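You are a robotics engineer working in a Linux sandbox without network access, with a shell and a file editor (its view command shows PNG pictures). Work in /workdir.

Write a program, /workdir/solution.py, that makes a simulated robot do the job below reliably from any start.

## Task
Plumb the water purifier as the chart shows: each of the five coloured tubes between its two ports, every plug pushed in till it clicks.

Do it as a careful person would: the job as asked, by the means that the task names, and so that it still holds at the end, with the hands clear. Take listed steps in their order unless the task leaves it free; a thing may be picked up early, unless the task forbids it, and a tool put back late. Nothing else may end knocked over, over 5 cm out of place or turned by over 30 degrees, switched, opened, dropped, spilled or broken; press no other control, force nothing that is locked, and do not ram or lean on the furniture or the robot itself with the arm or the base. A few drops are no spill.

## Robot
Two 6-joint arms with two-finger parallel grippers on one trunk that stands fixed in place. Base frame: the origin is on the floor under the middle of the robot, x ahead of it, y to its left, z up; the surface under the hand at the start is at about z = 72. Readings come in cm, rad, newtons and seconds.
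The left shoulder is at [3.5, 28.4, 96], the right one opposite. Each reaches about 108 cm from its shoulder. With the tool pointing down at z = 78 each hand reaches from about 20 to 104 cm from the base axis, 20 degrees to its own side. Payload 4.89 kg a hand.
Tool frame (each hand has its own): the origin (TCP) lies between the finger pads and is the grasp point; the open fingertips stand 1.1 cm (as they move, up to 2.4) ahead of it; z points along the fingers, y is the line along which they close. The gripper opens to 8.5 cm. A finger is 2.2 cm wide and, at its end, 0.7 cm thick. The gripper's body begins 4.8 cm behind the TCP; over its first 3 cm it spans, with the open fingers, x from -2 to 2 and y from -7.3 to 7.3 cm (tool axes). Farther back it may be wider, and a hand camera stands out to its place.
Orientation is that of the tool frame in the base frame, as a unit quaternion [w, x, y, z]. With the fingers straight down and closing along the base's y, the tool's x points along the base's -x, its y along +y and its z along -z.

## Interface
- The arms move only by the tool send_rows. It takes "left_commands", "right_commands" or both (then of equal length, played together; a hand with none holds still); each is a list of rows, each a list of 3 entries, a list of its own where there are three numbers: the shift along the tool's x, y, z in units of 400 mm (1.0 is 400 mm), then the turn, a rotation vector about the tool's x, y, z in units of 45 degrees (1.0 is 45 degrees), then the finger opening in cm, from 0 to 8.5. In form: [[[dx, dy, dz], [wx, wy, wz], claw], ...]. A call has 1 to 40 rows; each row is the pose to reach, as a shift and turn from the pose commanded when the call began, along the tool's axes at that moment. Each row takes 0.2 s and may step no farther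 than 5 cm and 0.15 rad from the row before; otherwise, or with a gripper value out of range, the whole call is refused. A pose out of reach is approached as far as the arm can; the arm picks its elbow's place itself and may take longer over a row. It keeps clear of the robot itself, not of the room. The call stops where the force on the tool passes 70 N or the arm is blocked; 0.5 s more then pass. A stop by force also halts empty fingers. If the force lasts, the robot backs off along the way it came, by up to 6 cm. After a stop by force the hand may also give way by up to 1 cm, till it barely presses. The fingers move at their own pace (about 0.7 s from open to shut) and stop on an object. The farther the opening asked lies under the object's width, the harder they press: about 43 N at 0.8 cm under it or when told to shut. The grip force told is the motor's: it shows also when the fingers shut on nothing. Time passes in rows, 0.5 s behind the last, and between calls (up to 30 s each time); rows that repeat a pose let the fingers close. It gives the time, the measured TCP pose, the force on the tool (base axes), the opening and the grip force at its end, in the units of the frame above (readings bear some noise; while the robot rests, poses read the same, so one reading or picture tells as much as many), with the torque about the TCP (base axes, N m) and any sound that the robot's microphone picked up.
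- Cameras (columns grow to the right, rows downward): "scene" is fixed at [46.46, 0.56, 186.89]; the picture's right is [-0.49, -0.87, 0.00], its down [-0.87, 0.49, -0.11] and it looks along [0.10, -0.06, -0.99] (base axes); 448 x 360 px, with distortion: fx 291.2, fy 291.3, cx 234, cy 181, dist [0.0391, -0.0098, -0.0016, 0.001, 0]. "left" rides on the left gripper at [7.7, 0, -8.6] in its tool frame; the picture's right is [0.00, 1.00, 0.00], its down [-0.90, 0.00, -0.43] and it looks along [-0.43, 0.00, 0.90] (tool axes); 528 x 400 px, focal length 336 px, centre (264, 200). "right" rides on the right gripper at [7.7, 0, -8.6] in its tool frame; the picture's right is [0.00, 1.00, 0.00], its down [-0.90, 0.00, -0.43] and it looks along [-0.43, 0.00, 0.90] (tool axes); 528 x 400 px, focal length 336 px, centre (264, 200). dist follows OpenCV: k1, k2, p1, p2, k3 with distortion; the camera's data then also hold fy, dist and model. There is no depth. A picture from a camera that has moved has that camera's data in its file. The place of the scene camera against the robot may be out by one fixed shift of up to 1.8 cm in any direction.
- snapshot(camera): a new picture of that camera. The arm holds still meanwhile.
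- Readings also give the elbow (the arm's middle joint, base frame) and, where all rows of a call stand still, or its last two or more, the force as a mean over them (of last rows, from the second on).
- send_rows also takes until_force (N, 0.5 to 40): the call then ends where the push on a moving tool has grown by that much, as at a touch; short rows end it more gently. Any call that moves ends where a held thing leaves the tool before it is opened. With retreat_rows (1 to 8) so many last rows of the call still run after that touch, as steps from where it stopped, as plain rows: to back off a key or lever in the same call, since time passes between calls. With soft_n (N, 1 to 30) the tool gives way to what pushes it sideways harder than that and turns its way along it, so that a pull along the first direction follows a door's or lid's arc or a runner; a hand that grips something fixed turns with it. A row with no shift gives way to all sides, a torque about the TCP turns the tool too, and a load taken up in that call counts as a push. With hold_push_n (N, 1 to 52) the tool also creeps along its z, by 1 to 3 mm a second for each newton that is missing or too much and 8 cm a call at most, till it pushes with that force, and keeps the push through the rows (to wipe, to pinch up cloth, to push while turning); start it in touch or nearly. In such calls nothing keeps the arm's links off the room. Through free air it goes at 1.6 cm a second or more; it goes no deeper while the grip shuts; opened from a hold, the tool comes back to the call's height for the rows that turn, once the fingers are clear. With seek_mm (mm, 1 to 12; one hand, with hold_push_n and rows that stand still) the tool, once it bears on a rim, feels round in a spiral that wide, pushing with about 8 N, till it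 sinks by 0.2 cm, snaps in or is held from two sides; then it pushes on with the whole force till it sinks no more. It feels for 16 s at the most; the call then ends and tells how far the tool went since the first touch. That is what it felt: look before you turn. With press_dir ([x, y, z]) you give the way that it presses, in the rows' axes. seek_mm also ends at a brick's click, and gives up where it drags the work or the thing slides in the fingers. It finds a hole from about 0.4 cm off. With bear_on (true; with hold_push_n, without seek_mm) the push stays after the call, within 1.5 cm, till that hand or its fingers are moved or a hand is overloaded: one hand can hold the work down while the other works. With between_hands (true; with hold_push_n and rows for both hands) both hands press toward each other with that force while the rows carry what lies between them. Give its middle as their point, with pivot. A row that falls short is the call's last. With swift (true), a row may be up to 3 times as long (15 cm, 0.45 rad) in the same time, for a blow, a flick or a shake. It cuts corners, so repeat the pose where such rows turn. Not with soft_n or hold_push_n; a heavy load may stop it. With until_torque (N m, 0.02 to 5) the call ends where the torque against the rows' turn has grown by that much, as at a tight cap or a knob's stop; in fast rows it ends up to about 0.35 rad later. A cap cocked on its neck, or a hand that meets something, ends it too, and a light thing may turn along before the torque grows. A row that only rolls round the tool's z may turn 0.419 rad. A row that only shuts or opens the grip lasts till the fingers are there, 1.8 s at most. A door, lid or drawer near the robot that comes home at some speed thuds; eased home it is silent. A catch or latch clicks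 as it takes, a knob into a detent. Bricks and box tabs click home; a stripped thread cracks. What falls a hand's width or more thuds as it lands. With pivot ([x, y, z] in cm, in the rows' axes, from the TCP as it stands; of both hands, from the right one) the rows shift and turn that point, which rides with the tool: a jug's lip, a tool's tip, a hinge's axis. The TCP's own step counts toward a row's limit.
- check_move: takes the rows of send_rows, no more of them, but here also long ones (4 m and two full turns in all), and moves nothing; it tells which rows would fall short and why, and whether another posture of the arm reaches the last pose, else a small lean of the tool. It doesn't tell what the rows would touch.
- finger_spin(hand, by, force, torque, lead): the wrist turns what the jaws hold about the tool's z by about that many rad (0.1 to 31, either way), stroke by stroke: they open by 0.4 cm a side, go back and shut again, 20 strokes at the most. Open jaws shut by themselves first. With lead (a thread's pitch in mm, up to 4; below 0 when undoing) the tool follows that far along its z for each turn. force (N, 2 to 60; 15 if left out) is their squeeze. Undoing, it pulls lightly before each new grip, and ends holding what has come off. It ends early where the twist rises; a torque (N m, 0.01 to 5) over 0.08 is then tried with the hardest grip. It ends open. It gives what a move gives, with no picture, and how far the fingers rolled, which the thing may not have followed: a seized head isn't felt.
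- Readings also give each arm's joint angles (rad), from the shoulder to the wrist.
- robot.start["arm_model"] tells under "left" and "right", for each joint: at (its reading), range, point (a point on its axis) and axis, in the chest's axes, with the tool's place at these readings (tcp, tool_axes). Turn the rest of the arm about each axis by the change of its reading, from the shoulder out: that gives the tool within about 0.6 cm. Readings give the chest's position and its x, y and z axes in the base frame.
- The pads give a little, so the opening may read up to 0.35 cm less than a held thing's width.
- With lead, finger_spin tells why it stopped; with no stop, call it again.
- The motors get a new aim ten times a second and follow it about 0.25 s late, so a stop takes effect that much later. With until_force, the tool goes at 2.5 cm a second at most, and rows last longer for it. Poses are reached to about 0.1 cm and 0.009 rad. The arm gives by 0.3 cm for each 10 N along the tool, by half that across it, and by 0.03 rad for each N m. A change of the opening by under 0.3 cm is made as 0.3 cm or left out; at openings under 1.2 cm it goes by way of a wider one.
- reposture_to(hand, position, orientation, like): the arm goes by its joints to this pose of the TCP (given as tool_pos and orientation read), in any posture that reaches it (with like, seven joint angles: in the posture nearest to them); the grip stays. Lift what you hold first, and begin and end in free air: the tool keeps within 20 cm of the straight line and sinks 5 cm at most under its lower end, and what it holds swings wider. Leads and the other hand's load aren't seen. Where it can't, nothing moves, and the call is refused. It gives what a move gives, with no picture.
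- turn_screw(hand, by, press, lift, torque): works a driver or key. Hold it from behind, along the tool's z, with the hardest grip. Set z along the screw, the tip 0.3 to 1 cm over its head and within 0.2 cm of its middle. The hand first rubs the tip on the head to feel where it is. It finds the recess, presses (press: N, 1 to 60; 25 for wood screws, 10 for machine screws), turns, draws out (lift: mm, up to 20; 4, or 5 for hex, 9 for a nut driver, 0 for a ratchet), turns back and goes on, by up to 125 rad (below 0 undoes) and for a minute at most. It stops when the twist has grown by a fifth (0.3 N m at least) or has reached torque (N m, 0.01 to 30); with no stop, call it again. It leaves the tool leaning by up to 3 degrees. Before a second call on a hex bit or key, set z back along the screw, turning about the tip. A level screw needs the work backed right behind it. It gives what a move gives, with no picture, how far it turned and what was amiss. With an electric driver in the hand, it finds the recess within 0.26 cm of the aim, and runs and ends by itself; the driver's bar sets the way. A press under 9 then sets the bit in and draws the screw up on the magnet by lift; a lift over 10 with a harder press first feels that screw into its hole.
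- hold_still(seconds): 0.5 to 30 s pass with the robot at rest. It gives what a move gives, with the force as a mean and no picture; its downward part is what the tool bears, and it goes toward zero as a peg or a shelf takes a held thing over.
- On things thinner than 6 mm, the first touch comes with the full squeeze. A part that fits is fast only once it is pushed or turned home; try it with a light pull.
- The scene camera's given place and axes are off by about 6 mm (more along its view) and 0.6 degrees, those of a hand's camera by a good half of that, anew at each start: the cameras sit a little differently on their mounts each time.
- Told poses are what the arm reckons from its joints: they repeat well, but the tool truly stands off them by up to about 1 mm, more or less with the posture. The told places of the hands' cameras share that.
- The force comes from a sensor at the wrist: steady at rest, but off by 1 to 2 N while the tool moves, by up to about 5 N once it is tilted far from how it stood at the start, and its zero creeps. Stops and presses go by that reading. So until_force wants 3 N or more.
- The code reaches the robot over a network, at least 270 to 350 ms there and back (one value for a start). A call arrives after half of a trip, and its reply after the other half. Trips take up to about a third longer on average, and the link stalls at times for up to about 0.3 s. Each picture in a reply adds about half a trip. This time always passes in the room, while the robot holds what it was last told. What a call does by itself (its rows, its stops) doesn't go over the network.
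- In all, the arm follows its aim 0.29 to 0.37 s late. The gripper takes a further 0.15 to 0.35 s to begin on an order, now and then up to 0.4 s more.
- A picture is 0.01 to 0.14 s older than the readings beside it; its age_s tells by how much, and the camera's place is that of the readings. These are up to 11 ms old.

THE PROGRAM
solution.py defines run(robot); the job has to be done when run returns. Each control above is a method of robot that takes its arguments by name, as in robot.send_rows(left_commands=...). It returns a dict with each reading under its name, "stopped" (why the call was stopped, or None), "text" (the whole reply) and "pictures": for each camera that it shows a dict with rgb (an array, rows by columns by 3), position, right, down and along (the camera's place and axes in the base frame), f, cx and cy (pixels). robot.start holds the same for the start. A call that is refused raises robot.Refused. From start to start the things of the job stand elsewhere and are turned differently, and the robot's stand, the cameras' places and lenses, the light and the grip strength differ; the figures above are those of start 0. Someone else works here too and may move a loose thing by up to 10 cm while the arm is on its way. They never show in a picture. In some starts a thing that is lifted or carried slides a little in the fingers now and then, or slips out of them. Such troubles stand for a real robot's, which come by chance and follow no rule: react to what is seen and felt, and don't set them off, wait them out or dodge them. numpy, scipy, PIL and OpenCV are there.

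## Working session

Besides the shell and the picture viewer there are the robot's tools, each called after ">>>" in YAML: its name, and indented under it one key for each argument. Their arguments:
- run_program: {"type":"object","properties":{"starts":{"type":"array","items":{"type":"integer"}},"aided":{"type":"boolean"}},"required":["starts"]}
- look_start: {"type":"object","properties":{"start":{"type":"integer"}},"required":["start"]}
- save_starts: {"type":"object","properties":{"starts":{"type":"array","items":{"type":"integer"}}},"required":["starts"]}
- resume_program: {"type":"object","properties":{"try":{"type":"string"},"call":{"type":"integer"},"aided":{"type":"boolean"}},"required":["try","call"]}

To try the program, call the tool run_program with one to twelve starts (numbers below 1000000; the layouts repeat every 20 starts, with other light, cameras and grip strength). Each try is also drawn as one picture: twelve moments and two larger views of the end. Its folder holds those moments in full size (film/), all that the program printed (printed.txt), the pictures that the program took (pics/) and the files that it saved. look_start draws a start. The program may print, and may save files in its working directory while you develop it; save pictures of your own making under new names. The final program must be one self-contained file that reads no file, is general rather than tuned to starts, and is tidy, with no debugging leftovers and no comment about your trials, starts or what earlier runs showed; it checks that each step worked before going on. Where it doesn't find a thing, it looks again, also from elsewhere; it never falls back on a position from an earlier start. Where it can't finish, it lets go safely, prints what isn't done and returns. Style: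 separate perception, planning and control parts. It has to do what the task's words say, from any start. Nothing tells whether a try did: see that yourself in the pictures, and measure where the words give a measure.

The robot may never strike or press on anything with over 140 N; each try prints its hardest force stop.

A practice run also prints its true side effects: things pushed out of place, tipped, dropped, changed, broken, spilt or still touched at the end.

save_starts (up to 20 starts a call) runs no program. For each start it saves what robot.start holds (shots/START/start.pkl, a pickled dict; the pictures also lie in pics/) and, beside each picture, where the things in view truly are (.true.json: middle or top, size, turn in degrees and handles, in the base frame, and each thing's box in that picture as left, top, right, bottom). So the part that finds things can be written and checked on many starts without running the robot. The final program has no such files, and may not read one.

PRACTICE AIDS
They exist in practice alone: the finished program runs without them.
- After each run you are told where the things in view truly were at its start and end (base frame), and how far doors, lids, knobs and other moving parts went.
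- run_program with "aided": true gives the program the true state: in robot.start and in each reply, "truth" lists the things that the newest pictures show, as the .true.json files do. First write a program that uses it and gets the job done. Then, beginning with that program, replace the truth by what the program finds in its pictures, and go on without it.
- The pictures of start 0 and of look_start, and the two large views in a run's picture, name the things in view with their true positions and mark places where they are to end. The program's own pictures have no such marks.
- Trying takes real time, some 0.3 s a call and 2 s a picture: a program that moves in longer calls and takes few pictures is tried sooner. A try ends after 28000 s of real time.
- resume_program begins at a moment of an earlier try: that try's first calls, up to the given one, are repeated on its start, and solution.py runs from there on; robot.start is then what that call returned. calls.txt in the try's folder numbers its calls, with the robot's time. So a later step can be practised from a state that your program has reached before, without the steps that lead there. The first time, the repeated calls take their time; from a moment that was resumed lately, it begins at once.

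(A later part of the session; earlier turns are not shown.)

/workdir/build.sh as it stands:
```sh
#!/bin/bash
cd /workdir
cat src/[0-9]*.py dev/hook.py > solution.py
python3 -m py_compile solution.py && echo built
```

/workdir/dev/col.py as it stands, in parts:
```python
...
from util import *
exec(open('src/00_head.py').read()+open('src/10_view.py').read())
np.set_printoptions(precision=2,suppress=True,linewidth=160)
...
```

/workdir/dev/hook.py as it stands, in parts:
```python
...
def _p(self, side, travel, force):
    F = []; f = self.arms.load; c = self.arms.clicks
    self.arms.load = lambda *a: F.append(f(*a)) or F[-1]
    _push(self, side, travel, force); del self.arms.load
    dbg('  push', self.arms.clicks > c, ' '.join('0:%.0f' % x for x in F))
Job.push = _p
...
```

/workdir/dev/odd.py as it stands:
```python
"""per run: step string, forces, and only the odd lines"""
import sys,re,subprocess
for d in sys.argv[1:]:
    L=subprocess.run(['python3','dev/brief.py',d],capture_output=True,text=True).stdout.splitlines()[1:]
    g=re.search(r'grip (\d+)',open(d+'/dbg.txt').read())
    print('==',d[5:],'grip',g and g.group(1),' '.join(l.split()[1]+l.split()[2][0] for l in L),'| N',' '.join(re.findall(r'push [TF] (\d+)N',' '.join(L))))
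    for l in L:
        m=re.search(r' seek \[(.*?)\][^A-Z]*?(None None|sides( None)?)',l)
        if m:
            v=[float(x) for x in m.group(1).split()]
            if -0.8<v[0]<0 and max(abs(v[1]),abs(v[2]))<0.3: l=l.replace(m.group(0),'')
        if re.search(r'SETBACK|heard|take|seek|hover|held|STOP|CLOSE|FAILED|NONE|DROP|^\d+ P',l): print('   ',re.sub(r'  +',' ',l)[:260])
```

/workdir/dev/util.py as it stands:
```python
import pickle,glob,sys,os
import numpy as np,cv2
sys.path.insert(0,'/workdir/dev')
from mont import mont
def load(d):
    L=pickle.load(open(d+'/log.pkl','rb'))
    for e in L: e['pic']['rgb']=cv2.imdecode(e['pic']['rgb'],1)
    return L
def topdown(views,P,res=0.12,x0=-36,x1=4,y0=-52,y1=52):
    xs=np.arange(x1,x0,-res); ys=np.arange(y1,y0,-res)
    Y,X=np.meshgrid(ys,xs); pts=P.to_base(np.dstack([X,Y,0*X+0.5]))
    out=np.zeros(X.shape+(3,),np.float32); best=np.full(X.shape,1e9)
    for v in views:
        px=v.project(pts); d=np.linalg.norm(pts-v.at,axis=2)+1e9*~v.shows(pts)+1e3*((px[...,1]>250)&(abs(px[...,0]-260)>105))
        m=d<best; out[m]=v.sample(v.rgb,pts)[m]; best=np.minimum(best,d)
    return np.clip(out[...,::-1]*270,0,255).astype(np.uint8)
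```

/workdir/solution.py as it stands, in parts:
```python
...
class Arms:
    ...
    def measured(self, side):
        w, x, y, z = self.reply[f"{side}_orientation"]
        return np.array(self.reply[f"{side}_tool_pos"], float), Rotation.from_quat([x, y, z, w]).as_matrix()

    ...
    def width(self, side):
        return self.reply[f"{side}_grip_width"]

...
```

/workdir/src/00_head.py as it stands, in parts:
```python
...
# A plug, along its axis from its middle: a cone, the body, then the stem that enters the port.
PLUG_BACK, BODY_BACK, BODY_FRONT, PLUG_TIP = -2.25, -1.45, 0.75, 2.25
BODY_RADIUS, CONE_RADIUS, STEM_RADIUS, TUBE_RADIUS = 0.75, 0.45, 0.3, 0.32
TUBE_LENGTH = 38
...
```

```bash
cd /workdir && md5sum solution.py && ls runs/020_start9713 && ls runs/020_start9713/pics | head -8 && ls runs/020_start9713/pics | wc -l && python3 - <<'E'
import glob,re
# split each try into steps: the calls between two surveys (a survey is: move, 2 pictures, move, 2 pictures)
for d in sorted(glob.glob('runs/020_*'))+['runs/019_start140','runs/019_start151']:
    s=''.join('p' if l.split()[-1]=='snapshot' else 'm' for l in open(d+'/calls.txt') if l.strip() and l[0].isdigit())
    s=s[18:] if s.startswith('mpp'*6) else '?'+s
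    parts=s.split('mppmpp')
    print(d[5:],' '.join(('F' if 'p' in p else 'S')+str(len(p))+('' if p.count('p')<2 else '!%d'%p.count('p')) for p in parts if p))
E
```

```text
81a6add7e1417005d54333cc76777588  solution.py
calls.txt
film
film.png
pics
printed.txt
solution.py
000_left.json
000_left.png
000_right.json
000_right.png
000_scene.json
000_scene.png
002_left.json
002_left.png
204
020_start10814 S10 S10 S10 S10 S9 F19 F17 F15 F17 F12 F12 F15 F16 F17 F12 F15
020_start11915 S10 S10 S10 S10 S9 F16 F17 F16 F12 F17 F15 F12 F15 F16 F16
020_start13016 S10 S9 S10 S9 S10 F15 F16 F15 F17 F15 F17 F17 F12 F17 F21 F16
020_start14117 S10 S10 S10 S10 F12 F19 F17 F20 F17 F12 F16 F16 F17 F12 F16 F15
020_start2001 S10 S9 S9 S10 S10 S9 F16 F16 F12 F12 F17 F17 F14 F16 F16 F16
020_start3103 S10 S9 S10 S10 S9 F12 F17 F15 F15 F15 F16 F16 F15 F16 F14
020_start4205 S9 S10 S9 S10 S10 S9 F12 F12 F16 F17 F17 F12 F16 F17 F12 F18 F17
020_start5307 S10 S9 S10 S10 S10 F12 F16 F12 F12 F17 F17 F15 F15 F16 F16
020_start6408 S9 S10 S9 S9 S9 S10 S9 F16 F16 F14 F15 F15 F17 F16 F15 S9 F16 F12
020_start7509 S10 S9 S10 S9 S10 F16 F16 F15 F16 F16 F18 F17 F15 F12 F16
020_start8612 S10 S10 S10 S9 F17 F12 F16 F16 F18 F18 F15 F17 F15 F17
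020_start9713 S10 S10 S9 S7 S9 S10 S9 F16 F16 F15 F15 F19 F16 F17 F15 F16 F12 F12
019_start140 S9 S9 S10 S9 S10 S9 S9 S10 S10 F12 F15 F17 F12 F12 F16 F16 F15 F16 F17
019_start151 S9 S10 S10 S10 S10 F17 F12 F16 F16 F16 F17 F15 F15 F16 F12
```

View /workdir/runs/020_start9713/film.png

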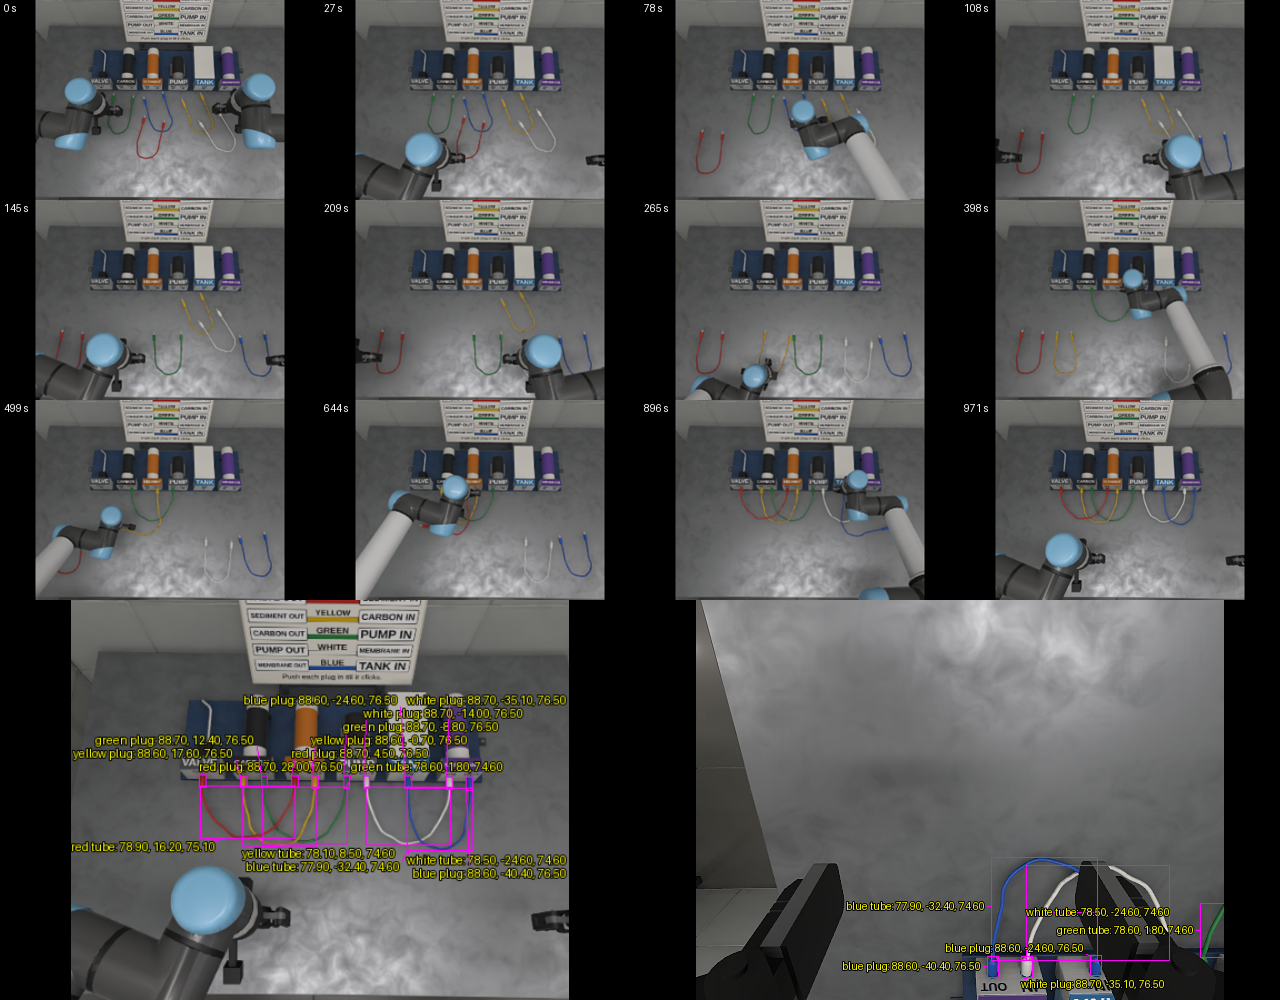

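```bash
cd /workdir && cat > dev/hov.py <<'E'
"""contact sheet of the single pictures (hover / close look) of tries"""
import sys,glob,cv2,numpy as np
rows=[]
for d in sys.argv[1:]:
    C=[l.split() for l in open(d+'/calls.txt') if l.strip() and l[0].isdigit()]
    s=['p' if c[-1]=='snapshot' else 'm' for c in C]
    ims=[]
    for i in range(1,len(C)-1):
        if s[i]=='p' and s[i-1]=='m' and s[i+1]=='m':
            f=glob.glob('%s/pics/%03d_*.png'%(d,int(C[i][0])))
            im=cv2.resize(cv2.imread(f[0]),(264,200),interpolation=cv2.INTER_AREA)
            cv2.putText(im,'%s #%s %ss'%(d.split('start')[1],C[i][0],C[i][1]),(3,14),0,0.45,(0,255,255),1)
            ims.append(im)
    while len(ims)<12: ims.append(np.zeros((200,264,3),np.uint8))
    rows+=[np.hstack(ims[:6]),np.hstack(ims[6:12])]
cv2.imwrite('v/hov.png',np.vstack(rows))
E
python3 dev/hov.py runs/020_start{10814,13016,14117} && cp v/hov.png v/hov1.png && python3 dev/hov.py runs/020_start{4205,9713}
```

```text
Traceback (most recent call last):
  File "/workdir/dev/hov.py", line 11, in <module>
    im=cv2.resize(cv2.imread(f[0]),(264,200),interpolation=cv2.INTER_AREA)
                             ~^^^
IndexError: list index out of range
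```

View /workdir/v/hov1.png

```text
The path /workdir/v/hov1.png does not exist. Please provide a valid path.
```

View /workdir/v/hov.png

```text
The path /workdir/v/hov.png does not exist. Please provide a valid path.
```

```bash
cd /workdir && for s in 10814 13016 14117 4205 9713; do ls runs/020_start$s/pics | grep png | tail -3 | tr '\n' ' '; grep -c snapshot runs/020_start$s/calls.txt; done; ls runs/020_start9713/pics | grep png | tr '\n' ' '; head -30 runs/020_start9713/calls.txt
```

```text
398_right.png 400_left.png 401_right.png 103
390_right.png 392_left.png 393_right.png 91
394_right.png 396_left.png 397_right.png 92
393_right.png 395_left.png 396_right.png 95
411_right.png 413_left.png 414_right.png 99
000_left.png 000_right.png 000_scene.png 002_left.png 003_right.png 006_left.png 007_right.png 009_left.png 010_right.png 013_left.png 014_right.png 016_left.png 017_right.png 020_left.png 021_right.png 023_left.png 024_right.png 027_left.png 028_right.png 045_left.png 046_right.png 048_left.png 049_right.png 066_left.png 067_right.png 069_left.png 070_right.png 085_left.png 086_right.png 088_left.png 089_right.png 100_left.png 101_right.png 104_left.png 105_right.png 119_left.png 120_right.png 122_left.png 123_right.png 137_left.png 139_right.png 141_left.png 142_right.png 155_left.png 156_right.png 158_left.png 159_right.png 163_left.png 179_left.png 180_right.png 183_left.png 184_right.png 187_right.png 204_left.png 205_right.png 208_left.png 209_right.png 212_left.png 228_left.png 229_right.png 231_left.png 232_right.png 235_left.png 251_left.png 252_right.png 254_left.png 255_right.png 258_left.png 278_left.png 279_right.png 281_left.png 282_right.png 286_left.png 301_left.png 302_right.png 305_left.png 306_right.png 309_left.png 326_left.png 327_right.png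 329_left.png 330_right.png 333_right.png 348_left.png 349_right.png 351_left.png 352_right.png 356_right.png 372_left.png 373_right.png 375_left.png 376_right.png 379_right.png 391_left.png 392_right.png 394_left.png 395_right.png 398_right.png 410_left.png 411_right.png 413_left.png 414_right.png 1 2.3 s send_rows
2 2.7 s snapshot
3 3.3 s snapshot
4 6.2 s send_rows
5 6.5 s snapshot
6 7.0 s snapshot
7 9.6 s send_rows
8 10.1 s snapshot
9 10.7 s snapshot
10 14.1 s send_rows
11 14.4 s snapshot
12 15.0 s snapshot
13 17.6 s send_rows
14 17.9 s snapshot
15 18.4 s snapshot
16 21.0 s send_rows
17 21.4 s snapshot
18 21.9 s snapshot
19 25.6 s send_rows
20 26.0 s snapshot
21 26.5 s snapshot
22 29.3 s send_rows
23 29.7 s snapshot
24 30.2 s snapshot
25 37.7 s send_rows
26 39.4 s send_rows
27 41.2 s send_rows
28 43.3 s send_rows
29 45.1 s send_rows
30 54.2 s send_rows
```

```bash
cd /workdir && python3 - <<'E'
s=open('dev/hov.py').read()
s=s.replace("f=glob.glob('%s/pics/%03d_*.png'%(d,int(C[i][0])))","f=sorted(glob.glob(d+'/pics/*.png'))[3+s[:i].count('p'):]")
open('dev/hov.py','w').write(s)
E
python3 dev/hov.py runs/020_start{10814,13016,14117} && cp v/hov.png v/hov1.png && python3 dev/hov.py runs/020_start{4205,9713}
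```

```text
(no output)
```

View /workdir/v/hov1.png

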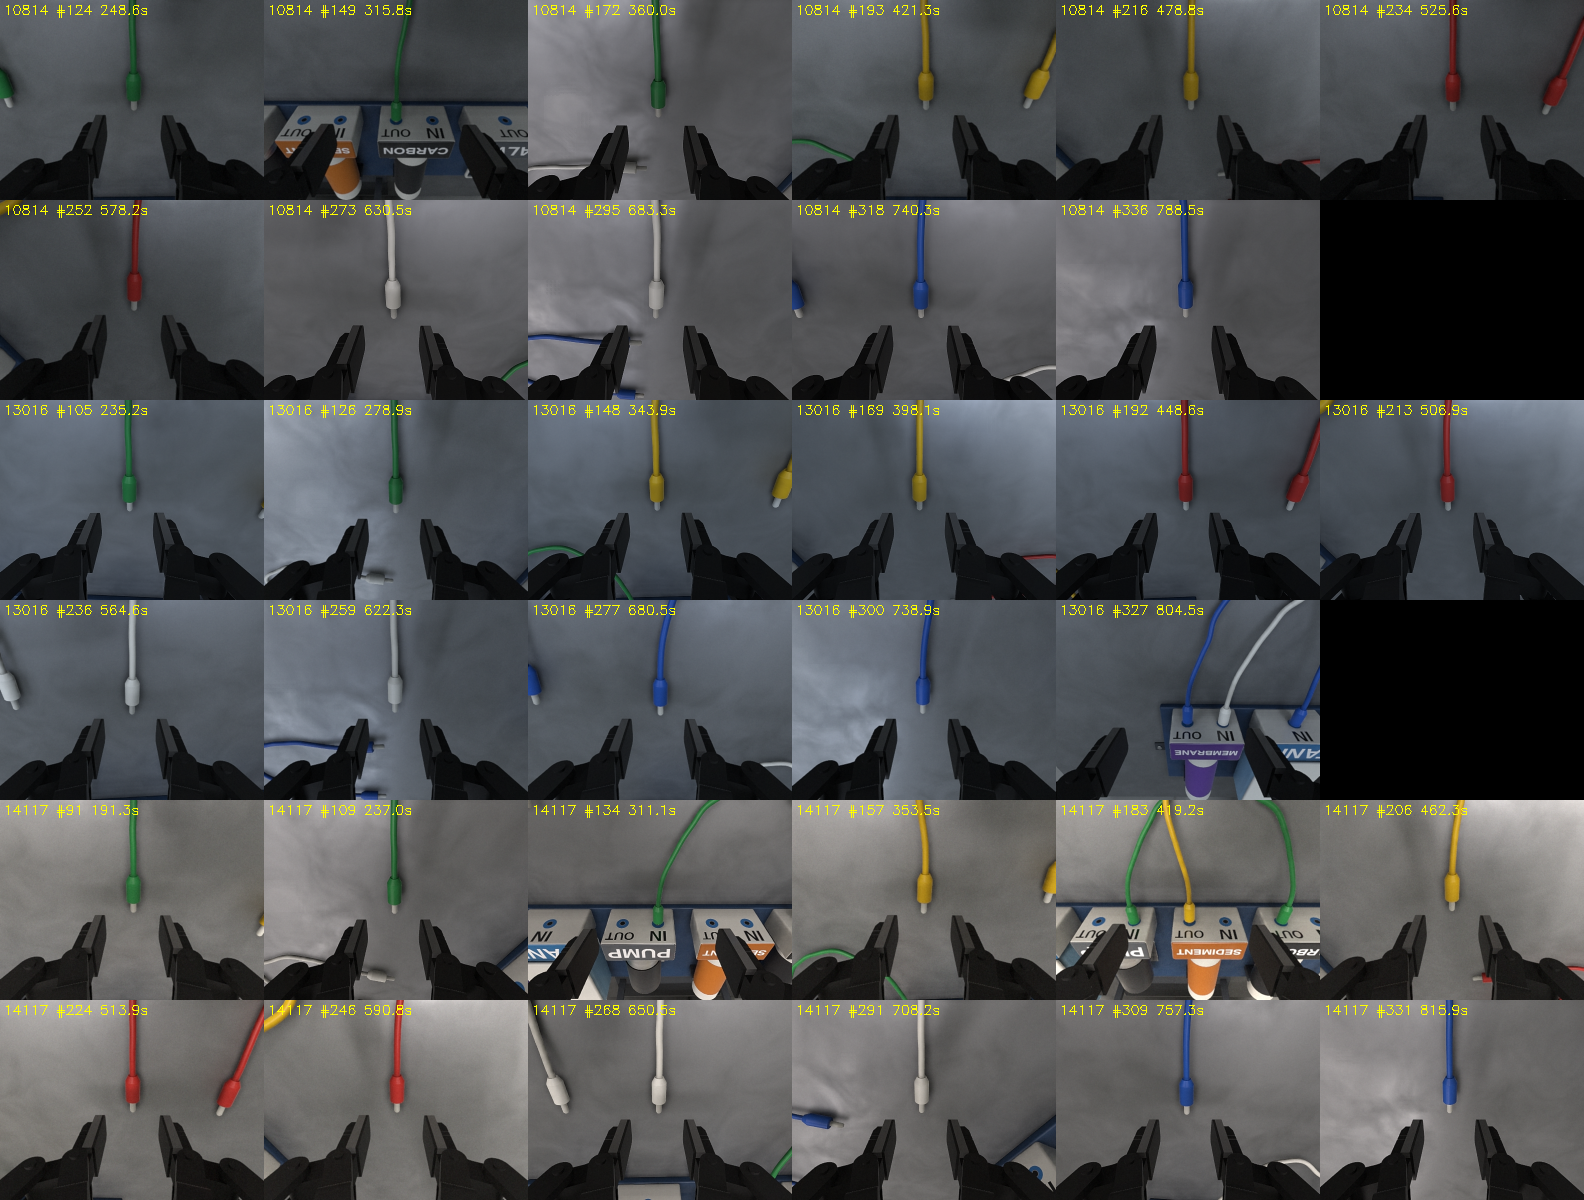

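View /workdir/v/hov.png

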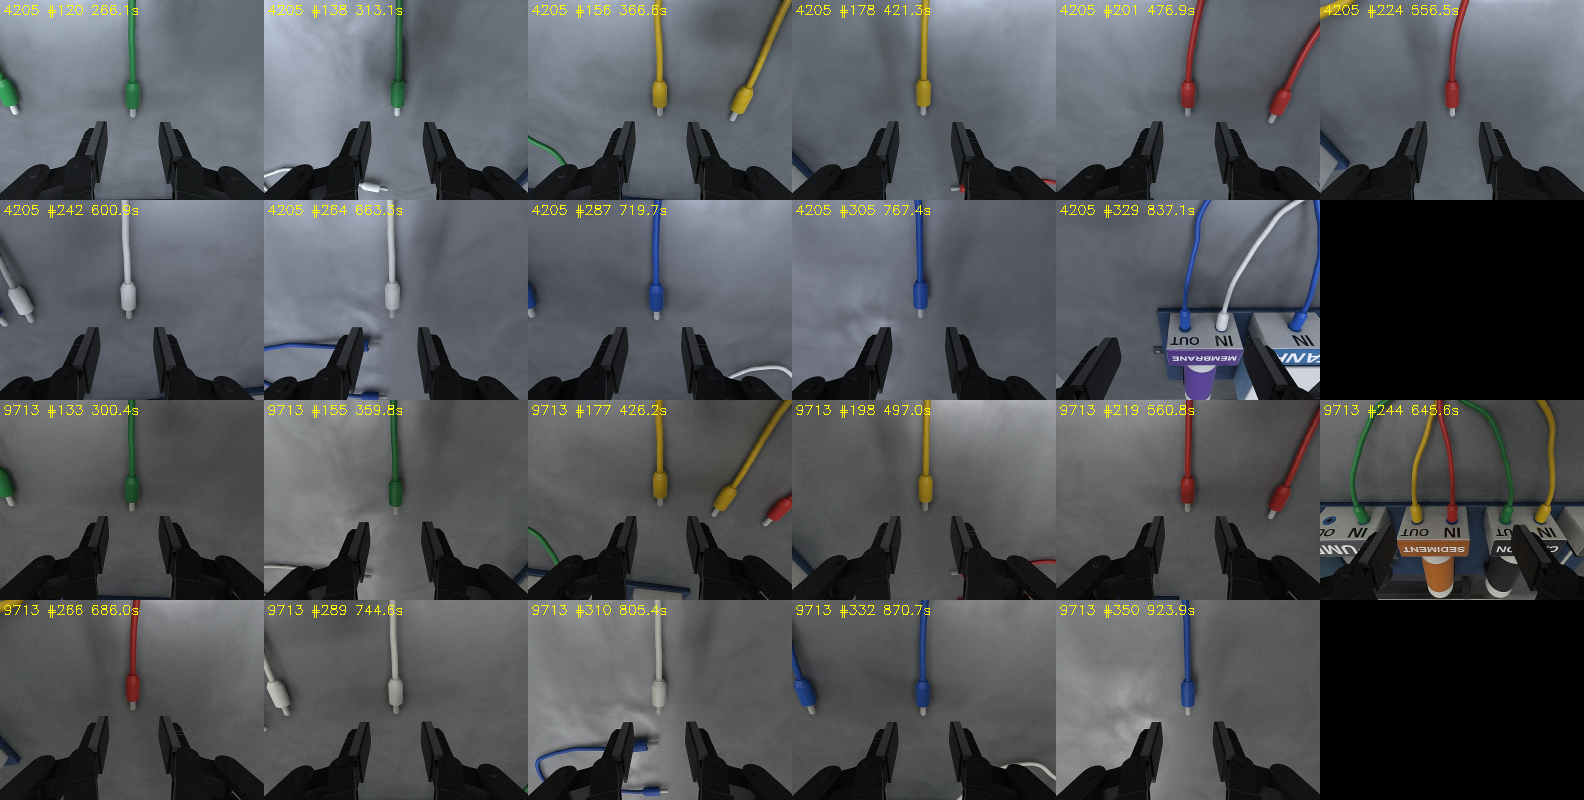

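```bash
cd /workdir && cp solution.py dev/final_020.py && grep -n "BODY_BACK\|CONE_RADIUS" -r src dev/*.py | grep -v final_020 | cut -c1-140; python3 - <<'E'
p='src/00_head.py'; s=open(p).read()
s=s.replace("PLUG_BACK, BODY_BACK, BODY_FRONT, PLUG_TIP = -2.25, -1.45, 0.75, 2.25","PLUG_BACK, BODY_FRONT, PLUG_TIP = -2.25, 0.75, 2.25")
s=s.replace("BODY_RADIUS, CONE_RADIUS, STEM_RADIUS, TUBE_RADIUS = 0.75, 0.45, 0.3, 0.32","BODY_RADIUS, STEM_RADIUS, TUBE_RADIUS = 0.75, 0.3, 0.32")
open(p,'w').write(s)
p='dev/hook.py'; s=open(p).read()
s=s.replace("self.arms.load = lambda *a: F.append(f(*a)) or F[-1]","X = []; x0 = self.arms.measured(side)[0]\n    self.arms.load = lambda *a: X.append((self.arms.measured(side)[0] - x0) @ self.purifier.forward) or F.append(f(*a)) or F[-1]")
s=s.replace("' '.join('0:%.0f' % x for x in F))","' '.join('%.2f:%.0f' % x for x in zip(X, F)), '| travel %.2f width %.2f' % (travel, self.arms.width(side)))")
open(p,'w').write(s)
E
./build.sh
```

```text
src/00_head.py:45:PLUG_BACK, BODY_BACK, BODY_FRONT, PLUG_TIP = -2.25, -1.45, 0.75, 2.25
src/00_head.py:46:BODY_RADIUS, CONE_RADIUS, STEM_RADIUS, TUBE_RADIUS = 0.75, 0.45, 0.3, 0.32
built
```

>>> run_program:
  starts: [14117,9713,13016,10814]

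```text
start 14117: the program ran to its end; ended at 729 s after 303 calls; force stops 0; side effects: none; picture: runs/021_start14117/film.png
truly, at the start (base frame, cm): red tube middle [62.0, 18.4, 72.4]; red plug middle [72.2, 25.1, 72.7], turned -79.0 degrees; red plug middle [73.3, 18.0, 72.7], turned -65.0 degrees; yellow tube middle [64.3, -12.2, 72.9]; yellow plug middle [76.4, -9.8, 72.7], turned -105.0 degrees; yellow plug middle [73.8, -19.9, 72.7], turned -104.0 degrees; green tube middle [61.0, 33.2, 72.4]; green plug middle [71.0, 40.5, 72.7], turned -79.0 degrees; green plug middle [73.1, 30.3, 72.7], turned -79.0 degrees; white tube middle [51.5, -22.6, 72.4]; white plug middle [62.8, -17.7, 72.7], turned -92.0 degrees; white plug middle [62.6, -28.1, 72.7], turned -92.0 degrees; blue tube middle [59.3, 3.6, 72.4]; blue plug middle [70.6, 3.4, 72.7], turned -113.0 degrees; blue plug middle [69.8, 0.1, 72.7], turned -85.0 degrees
truly, at the end (base frame, cm): red tube middle [68.8, 21.1, 75.0]; red plug middle [78.6, 33.0, 76.5], turned -90.0 degrees; red plug middle [78.7, 9.4, 76.5], turned -91.0 degrees; yellow tube middle [68.1, 13.3, 74.9]; yellow plug middle [78.6, 22.6, 76.5], turned -90.0 degrees; yellow plug middle [78.7, 4.2, 76.5], turned -91.0 degrees; green tube middle [68.5, 6.8, 74.6]; green plug middle [78.6, 17.4, 76.5], turned -89.0 degrees; green plug middle [78.6, -3.8, 76.5], turned -91.0 degrees; white tube middle [68.5, -19.6, 74.6]; white plug middle [78.7, -9.0, 76.5], turned -89.0 degrees; white plug middle [78.7, -30.2, 76.5], turned -90.0 degrees; blue tube middle [67.9, -27.4, 74.7]; blue plug middle [78.7, -19.6, 76.5], turned -90.0 degrees; blue plug middle [78.7, -35.4, 76.5], turned -90.0 degrees
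Done: all ten plugs clicked home.
real 791 s, cpu 29 s

start 9713: the program ran to its end; ended at 914 s after 337 calls; force stops 0; side effects: none; picture: runs/021_start9713/film.png
truly, at the start (base frame, cm): red tube middle [61.6, 3.4, 72.4]; red plug middle [73.8, 6.0, 72.7], turned -103.0 degrees; red plug middle [71.4, -4.2, 72.8], turned -103.0 degrees; yellow tube middle [74.2, -23.1, 72.4]; yellow plug middle [82.9, -14.3, 72.7], turned -70.0 degrees; yellow plug middle [86.5, -24.0, 72.7], turned -70.0 degrees; green tube middle [73.8, 18.6, 72.4]; green plug middle [85.6, 22.5, 72.7], turned -96.0 degrees; green plug middle [84.4, 12.2, 72.7], turned -96.0 degrees; white tube middle [65.2, -33.5, 72.5]; white plug middle [71.8, -23.0, 72.8], turned -57.0 degrees; white plug middle [77.8, -32.4, 72.7], turned -60.0 degrees; blue tube middle [74.6, -2.4, 72.4]; blue plug middle [83.8, 5.9, 72.7], turned -73.0 degrees; blue plug middle [86.9, -4.0, 72.7], turned -73.0 degrees
truly, at the end (base frame, cm): red tube middle [78.8, 16.3, 75.1]; red plug middle [88.7, 28.0, 76.5], turned -90.0 degrees; red plug middle [88.7, 4.5, 76.5], turned -91.0 degrees; yellow tube middle [78.1, 8.5, 74.6]; yellow plug middle [88.7, 17.6, 76.5], turned -90.0 degrees; yellow plug middle [88.6, -0.7, 76.5], turned -91.0 degrees; green tube middle [78.6, 1.9, 74.5]; green plug middle [88.7, 12.4, 76.5], turned -89.0 degrees; green plug middle [88.7, -8.7, 76.5], turned -91.0 degrees; white tube middle [78.5, -24.6, 74.6]; white plug middle [88.6, -14.0, 76.5], turned -89.0 degrees; white plug middle [88.8, -35.1, 76.5], turned -91.0 degrees; blue tube middle [77.9, -32.5, 74.7]; blue plug middle [88.6, -24.6, 76.5], turned -90.0 degrees; blue plug middle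 [88.7, -40.4, 76.5], turned -90.0 degrees
Done: all ten plugs clicked home.
real 966 s, cpu 36 s

start 13016: the program ran to its end; ended at 821 s after 321 calls; force stops 0; side effects: none; picture: runs/021_start13016/film.png
truly, at the start (base frame, cm): red tube middle [64.4, 6.6, 72.4]; red plug middle [73.2, 14.6, 72.7], turned -75.0 degrees; red plug middle [77.0, 4.9, 72.7], turned -75.0 degrees; yellow tube middle [58.0, -6.3, 72.4]; yellow plug middle [70.9, -7.3, 72.7], turned -116.0 degrees; yellow plug middle [64.8, -15.9, 72.7], turned -116.0 degrees; green tube middle [73.5, 40.4, 72.4]; green plug middle [85.8, 40.7, 72.7], turned -113.0 degrees; green plug middle [81.7, 31.1, 72.7], turned -113.0 degrees; white tube middle [61.6, -22.2, 72.4]; white plug middle [73.9, -23.6, 72.7], turned -121.0 degrees; white plug middle [68.5, -32.5, 72.7], turned -121.0 degrees; blue tube middle [68.4, -10.3, 72.6]; blue plug middle [80.1, -8.2, 72.8], turned -100.0 degrees; blue plug middle [78.3, -18.4, 72.7], turned -100.0 degrees
truly, at the end (base frame, cm): red tube middle [73.8, 16.3, 75.0]; red plug middle [83.7, 28.0, 76.5], turned -90.0 degrees; red plug middle [83.7, 4.5, 76.5], turned -91.0 degrees; yellow tube middle [73.1, 8.5, 74.6]; yellow plug middle [83.7, 17.6, 76.5], turned -89.0 degrees; yellow plug middle [83.6, -0.7, 76.5], turned -91.0 degrees; green tube middle [73.6, 1.9, 74.5]; green plug middle [83.7, 12.4, 76.5], turned -89.0 degrees; green plug middle [83.7, -8.8, 76.5], turned -90.0 degrees; white tube middle [73.5, -24.6, 74.6]; white plug middle [83.6, -14.0, 76.5], turned -89.0 degrees; white plug middle [83.7, -35.2, 76.5], turned -90.0 degrees; blue tube middle [72.9, -31.6, 74.9]; blue plug middle [83.6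, -24.6, 76.5], turned -90.0 degrees; blue plug middle [83.6, -40.4, 76.5], turned -90.0 degrees
Done: all ten plugs clicked home.
real 870 s, cpu 32 s

start 10814: the program ran to its end; ended at 877 s after 358 calls; force stops 0; side effects: none; picture: runs/021_start10814/film.png
truly, at the start (base frame, cm): red tube middle [74.8, 11.6, 72.4]; red plug middle [84.7, 18.9, 72.7], turned -78.0 degrees; red plug middle [86.8, 8.8, 72.7], turned -78.0 degrees; yellow tube middle [71.6, -18.6, 72.6]; yellow plug middle [81.7, -11.7, 72.7], turned -78.0 degrees; yellow plug middle [82.8, -18.7, 72.8], turned -64.0 degrees; green tube middle [72.4, 32.1, 72.4]; green plug middle [81.8, 40.2, 72.7], turned -74.0 degrees; green plug middle [84.7, 30.2, 72.7], turned -74.0 degrees; white tube middle [68.1, -29.4, 72.7]; white plug middle [79.7, -28.9, 72.8], turned -114.0 degrees; white plug middle [77.4, -37.8, 72.7], turned -110.0 degrees; blue tube middle [69.5, -2.6, 72.4]; blue plug middle [80.4, 3.3, 72.7], turned -87.0 degrees; blue plug middle [81.0, -7.1, 72.7], turned -86.0 degrees
truly, at the end (base frame, cm): red tube middle [78.8, 21.3, 75.0]; red plug middle [88.6, 33.0, 76.5], turned -90.0 degrees; red plug middle [88.7, 9.4, 76.5], turned -91.0 degrees; yellow tube middle [78.1, 13.4, 74.6]; yellow plug middle [88.7, 22.6, 76.5], turned -89.0 degrees; yellow plug middle [88.6, 4.2, 76.5], turned -91.0 degrees; green tube middle [78.5, 6.8, 74.5]; green plug middle [88.6, 17.4, 76.5], turned -89.0 degrees; green plug middle [88.6, -3.8, 76.5], turned -91.0 degrees; white tube middle [78.5, -19.6, 75.0]; white plug middle [88.7, -30.2, 76.5], turned 89.0 degrees; white plug middle [88.7, -9.0, 76.5], turned 91.0 degrees; blue tube middle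 [77.9, -27.4, 74.8]; blue plug middle [88.7, -19.6, 76.5], turned -90.0 degrees; blue plug middle [88.7, -35.4, 76.5], turned -90.0 degrees
Done: all ten plugs clicked home.
real 936 s, cpu 35 s
```

```bash
cd /workdir && python3 dev/odd.py runs/021_start*; for s in 10814 14117 9713 13016; do echo == $s; grep -E "push|SETBACK|CLOSE|PRESS|heard|STOP|NOT HELD" runs/021_start$s/dbg.txt | cut -c1-170; done
```

```text
== 021_start10814 grip 34  | N 
== 021_start13016 grip 28  | N 
== 021_start14117 grip 33  | N 
== 021_start9713 grip 39  | N 
== 10814
[167 339s]   push True 0.00:7 0.02:15 0.35:12 | travel 0.78 width 1.47
[187 401s]   push True 0.00:9 0.12:13 | travel 0.67 width 1.47
[204 452s] STOP stopped in row 2 (left hand): it sank and bears again, or is held from two sides; the commanded pose is now the measured one
[208 458s]   push True 0.00:4 0.01:11 0.31:9 | travel 0.70 width 1.47
[225 509s] STOP stopped in row 2 (left hand): it sank and bears again, or is held from two sides; the commanded pose is now the measured one
[243 570s] STOP stopped in row 2 (left hand): it sank and bears again, or is held from two sides; the commanded pose is now the measured one
[246 574s]   push True 0.00:2 0.07:9 | travel 0.46 width 1.47
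[266 634s]   push True 0.00:6 0.15:12 | travel 0.63 width 1.47
[283 679s] STOP stopped in row 2 (right hand): it sank and bears again, or is held from two sides; the commanded pose is now the measured one
[288 686s]   push True 0.00:-0 -0.00:10 0.07:14 0.33:15 | travel 0.54 width 1.47
[310 752s]   push True 0.00:7 0.01:15 0.11:20 0.52:14 | travel 0.76 width 1.47
[327 799s] STOP stopped in row 2 (right hand): it sank and bears again, or is held from two sides; the commanded pose is now the measured one
[350 864s]   push True 0.00:4 0.01:13 0.20:15 0.43:17 | travel 0.72 width 1.47
== 14117
[97 212s] STOP stopped in row 2 (left hand): it sank and bears again, or is held from two sides; the commanded pose is now the measured one
[115 257s] STOP stopped in row 2 (right hand): it sank and bears again, or is held from two sides; the commanded pose is now the measured one
[120 264s]   push True 0.00:2 0.02:11 0.11:17 0.46:14 | travel 0.82 width 1.48
[137 313s] STOP stopped in row 2 (left hand): it sank and bears again, or is held from two sides; the commanded pose is now the measured one
[144 326s]   push True 0.00:3 -0.00:9 0.05:17 0.10:25 0.35:24 0.75:20 | travel 0.89 width 1.48
[179 438s] STOP stopped in row 2 (left hand): it sank and bears again, or is held from two sides; the commanded pose is now the measured one
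[185 447s]   push True 0.00:4 0.01:10 0.09:17 0.37:17 0.59:18 | travel 0.90 width 1.48
[207 512s]   push True 0.00:8 0.01:17 0.04:21 0.44:18 | travel 0.88 width 1.48
[224 554s] STOP stopped in row 2 (right hand): it sank and bears again, or is held from two sides; the commanded pose is now the measured one
[230 564s]   push True 0.00:2 0.01:11 0.07:16 0.21:22 0.60:16 | travel 0.89 width 1.48
[247 605s] STOP stopped in row 2 (right hand): it sank and bears again, or is held from two sides; the commanded pose is now the measured one
[251 611s]   push True 0.00:2 0.02:11 0.28:10 | travel 0.56 width 1.48
[268 659s] STOP stopped in row 2 (right hand): it sank and bears again, or is held from two sides; the commanded pose is now the measured one
[273 667s]   push True 0.00:1 0.01:11 0.09:16 0.40:14 | travel 0.89 width 1.48
[290 709s] STOP stopped in row 2 (right hand): it sank and bears again, or is held from two sides; the commanded pose is now the measured one
[295 716s]   push True 0.00:0 0.02:11 0.31:11 0.49:13 | travel 0.76 width 1.48
== 9713
[76 162s]   NOT HELD width 0.00
[78 168s]   SETBACK
[144 338s]   push True 0.00:5 0.01:12 0.09:19 0.48:15 | travel 0.88 width 1.48
[166 405s]   push True 0.00:7 0.01:17 0.03:23 0.44:19 | travel 0.90 width 1.48
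[188 476s]   push True 0.00:3 0.02:14 0.07:18 0.37:16 | travel 0.80 width 1.48
[208 539s]   push True 0.00:7 0.23:11 | travel 0.46 width 1.48
[225 603s] STOP stopped in row 2 (left hand): it sank and bears again, or is held from two sides; the commanded pose is now the measured one
[230 610s]   push True 0.00:4 0.01:12 0.09:19 0.47:14 | travel 0.77 width 1.48
[247 654s] STOP stopped in row 2 (left hand): it sank and bears again, or is held from two sides; the commanded pose is now the measured one
[253 665s]   push True 0.00:3 0.01:9 0.10:17 0.21:22 0.61:16 | travel 0.87 width 1.48
[270 717s] STOP stopped in row 2 (right hand): it sank and bears again, or is held from two sides; the commanded pose is now the measured one
[293 787s]   push True 0.00:7 0.02:16 0.05:21 0.45:20 | travel 0.68 width 1.48
[310 844s] STOP stopped in row 2 (right hand): it sank and bears again, or is held from two sides; the commanded pose is now the measured one
[328 899s] STOP stopped in row 2 (right hand): it sank and bears again, or is held from two sides; the commanded pose is now the measured one
== 13016
[111 251s] STOP stopped in row 2 (left hand): it sank and bears again, or is held from two sides; the commanded pose is now the measured one
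[116 258s]   push True 0.00:1 0.01:11 0.24:12 0.45:13 | travel 0.82 width 1.48
[138 327s]   push True 0.00:5 0.00:11 0.06:21 0.47:15 | travel 0.74 width 1.48
[155 387s] STOP stopped in row 2 (left hand): it sank and bears again, or is held from two sides; the commanded pose is now the measured one
[158 392s]   push True 0.00:0 0.10:9 | travel 0.56 width 1.48
[175 438s] STOP stopped in row 2 (left hand): it sank and bears again, or is held from two sides; the commanded pose is now the measured one
[181 448s]   push True 0.00:4 0.02:12 0.07:16 0.41:16 0.58:18 | travel 0.99 width 1.48
[198 507s] STOP stopped in row 2 (left hand): it sank and bears again, or is held from two sides; the commanded pose is now the measured one
[202 513s]   push True 0.00:0 0.01:9 0.24:11 | travel 0.73 width 1.48
[224 580s]   push True 0.00:8 0.01:15 0.04:20 0.45:18 | travel 0.91 width 1.48
[241 625s] STOP stopped in row 2 (right hand): it sank and bears again, or is held from two sides; the commanded pose is now the measured one
[246 633s]   push True 0.00:1 0.01:11 0.10:17 0.42:15 | travel 0.76 width 1.48
[263 677s] STOP stopped in row 2 (right hand): it sank and bears again, or is held from two sides; the commanded pose is now the measured one
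[269 686s]   push True 0.00:1 0.02:11 0.08:17 0.32:19 0.49:21 | travel 0.70 width 1.48
[286 749s] STOP stopped in row 2 (right hand): it sank and bears again, or is held from two sides; the commanded pose is now the measured one
[291 756s]   push True 0.00:6 0.01:13 0.09:18 0.37:19 | travel 0.71 width 1.48
[308 800s] STOP stopped in row 2 (right hand): it sank and bears again, or is held from two sides; the commanded pose is now the measured one
[313 808s]   push True 0.00:1 0.00:10 0.07:15 0.43:15 | travel 0.80 width 1.48
```

```bash
cd /workdir && sed -n 1,24p runs/021_start9713/dbg.txt | cut -c1-330; cat dev/maps.py | head -30
```

```text
[24 30s] TUBES green (-4,27,-7°) (-5,17,-6°) | yellow (-7,-10,20°) (-3,-19,21°) | red (-18,1,-13°) (-16,11,-13°) | white (-12,-28,30°) (-18,-18,34°) | blue hid1 (-3,1,17°) (-6,11,17°)
[24 30s] SHIFT red left cost -4.6 [-35.  10.] -99° -> [-42.  47.] -90°
[29 45s]   take short 0.00 width 0.52 grip 39
[40 70s] TUBES green (-5,17,-6°) (-4,27,-7°) | yellow (-7,-10,21°) (-3,-19,20°) | red (-24,51,-7°) (-24,42,4°) | white (-12,-28,30°) (-18,-18,34°) | blue (-6,11,17°) (-3,1,16°)
[40 70s] SHIFT blue right cost -5.3 [-22.   1.] 97° -> [-42. -46.] 90°
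[45 85s]   take short 0.00 width 0.52 grip 39
[56 111s] TUBES green (-5,17,-6°) (-4,27,-7°) | yellow (-7,-10,20°) (-3,-19,21°) | red (-24,51,-8°) (-24,42,4°) | white (-12,-28,29°) (-18,-18,34°) | blue (-24,-46,19°) (-25,-38,7°)
[56 111s] SHIFT green left cost 1.8 [-23.  24.] -94° -> [-42.  -2.] -90°
[61 125s]   take short 0.00 width 0.56 grip 39
[71 148s] TUBES green (-25,-10,-7°) (-23,2,-8°) | yellow (-7,-10,21°) (-3,-19,21°) | red (-24,51,-8°) (-24,42,4°) | white (-12,-28,30°) (-18,-18,33°) | blue (-25,-38,7°) (-24,-46,18°)
[71 148s] SHIFT yellow right cost 30.5 [-22. -19.] 89° -> [-42.  15.] 90°
[76 162s]   take short 0.00 width 0.00 grip 28
[76 162s]   NOT HELD width 0.00
[78 168s]   SETBACK
[84 176s] TUBES green (-25,-10,-7°) (-23,2,-8°) | yellow (-7,-9,20°) (-2,-19,22°) | red (-24,51,-8°) (-24,42,5°) | white (-12,-28,35°) (-17,-18,34°) | blue (-25,-38,7°) (-24,-46,18°)
[84 176s] SHIFT white right cost -3.5 [-30. -33.] -55° -> [-45. -25.] -90°
[89 190s]   take short 0.00 width 0.52 grip 38
[99 212s] TUBES green (-23,2,-8°) (-25,-10,-7°) | yellow (-6,-9,25°) (-2,-19,24°) | red (-24,51,-8°) (-24,42,4°) | white hid1 (-27,-18,5°) (-28,-34,-13°) | blue (-24,-46,18°) (-25,-38,7°)
[99 212s] SHIFT yellow right cost 24.8 [-20. -23.] 123° -> [-42.  15.] 90°
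[104 227s]   take short 0.00 width 0.52 grip 38
[115 252s] TUBES green (-25,-10,-7°) (-23,2,-8°) | yellow (-25,9,-10°) (-24,20,-10°) | red (-24,51,-7°) (-24,42,5°) | white (-27,-18,4°) (-28,-34,-14°) | blue (-24,-46,19°) (-25,-38,7°)
[115 252s] SHIFT yellow left cost -3.4 [-42.  17.] 84° -> [-42.  28.] 90°
[120 266s]   take short 0.00 width 0.52 grip 39
[130 290s] TUBES green (-23,2,-8°) (-25,-10,-7°) | yellow (-24,33,-3°) (-24,27,17°) | red (-24,51,-8°) (-24,42,4°) | white hid1 (-27,-18,3°) (-28,-34,-14°) | blue (-25,-38,8°) (-24,-46,19°)
import sys; sys.path.insert(0,'dev')
from show import *
ims=[]
for a in sys.argv[1:]:
    d,ns=a.split(':'); L=load('runs/'+d)
    for n in ns.split(','):
        S,P,V=survey(L,int(n)); ims.append(topdown(V,P,0.2,-55,3,-66,66))
mont(ims,2,'v/m.png')
```

```bash
cd /workdir && python3 dev/maps.py 021_start9713:71,84; cat dev/t_at.py; cat dev/show.py | head -50
```

```text
"""t_at.py run:n[:seated colours] -> options"""
import sys; sys.path.insert(0,'dev')
from show import *
for a in sys.argv[1:]:
    d,ns,*se=a.split(':'); L=load('runs/'+d); st=pickle.load(open('shots/%d/start.pkl'%(int(d.split('start')[1])%20),'rb'))
    for n in ns.split(','):
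        S,P,V=survey(L,int(n)); pr=Progress(); pr.seated={p for p in PORTS if plug_in_port(V,P,p)}; t0=time.time()
        pl=Planner(CounterMap(V,P),{s:Reach(st,s) for s in SIDES},pr); s=pl.next_step([])
        print(d,n,'%.1fs'%(time.time()-t0),[(t.colour[0],(lambda s:s and (s.side[0],round(float(s.cost)),int(np.argmin(np.linalg.norm(t.line[:,:2]-s.pinch.at[:2],axis=1))),*P.to_local(s.route[-1].at)[:2].round().astype(int).tolist()))(pl.line_up(t))) for t in pl.tubes if not pl.waits(t)],'->',s and (type(s).__name__,s.colour))
"""show.py run n [n...] : the survey ending at call n: raw views + maps"""
import sys,time; sys.path.insert(0,'dev')
from util import *
exec(''.join(open(f).read() for f in sorted(glob.glob('src/[0-4]*.py'))))
BGR=dict(red=(0,0,255),yellow=(0,220,220),green=(0,200,0),white=(255,255,255),blue=(255,80,0))
def survey(L,n):
    S=[e for e in L if 'survey' in e['tag'] and e['n']<=n][-4:]
    P=Purifier(*S[0]['purifier']); return S,P,[View(e['side'],e['pic'],e['mounts'][e['side']]) for e in S]
def draw(V,P):
    M=CounterMap(V,P)
    im=sum(np.clip(M.shares[c],0,1)[...,None]*np.array(BGR[c])*.7 for c in CHART).clip(0,255).astype(np.uint8)
    px=lambda p: tuple(((P.to_local(p)[:2]-M.CORNER)/M.CELL).round().astype(int)[::-1].tolist())
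    for c in CHART:
        t=M.tube(c,[])
        if t:
            for p in t.plugs: cv2.arrowedLine(im,px(p.at),px(p.point(4)),(255,0,255),1)
            for k,q in enumerate(t.line): cv2.circle(im,px(q),1,(255,255,0) if t.shown[k] else (255,0,255),-1)
    return im[::-1,::-1].copy()
if __name__=='__main__':
    rows=[]
    for a in sys.argv[1:]:
        d,n=a.split(':'); S,P,V=survey(load('runs/'+d),int(n))
        m=draw(V,P); raw=[e['pic']['rgb'][::-1,::-1,::-1] for e in S[:2]]
        rows.append(np.hstack([cv2.resize(m,(880,400))]+raw))
    cv2.imwrite('v/m.png',np.vstack(rows))
```

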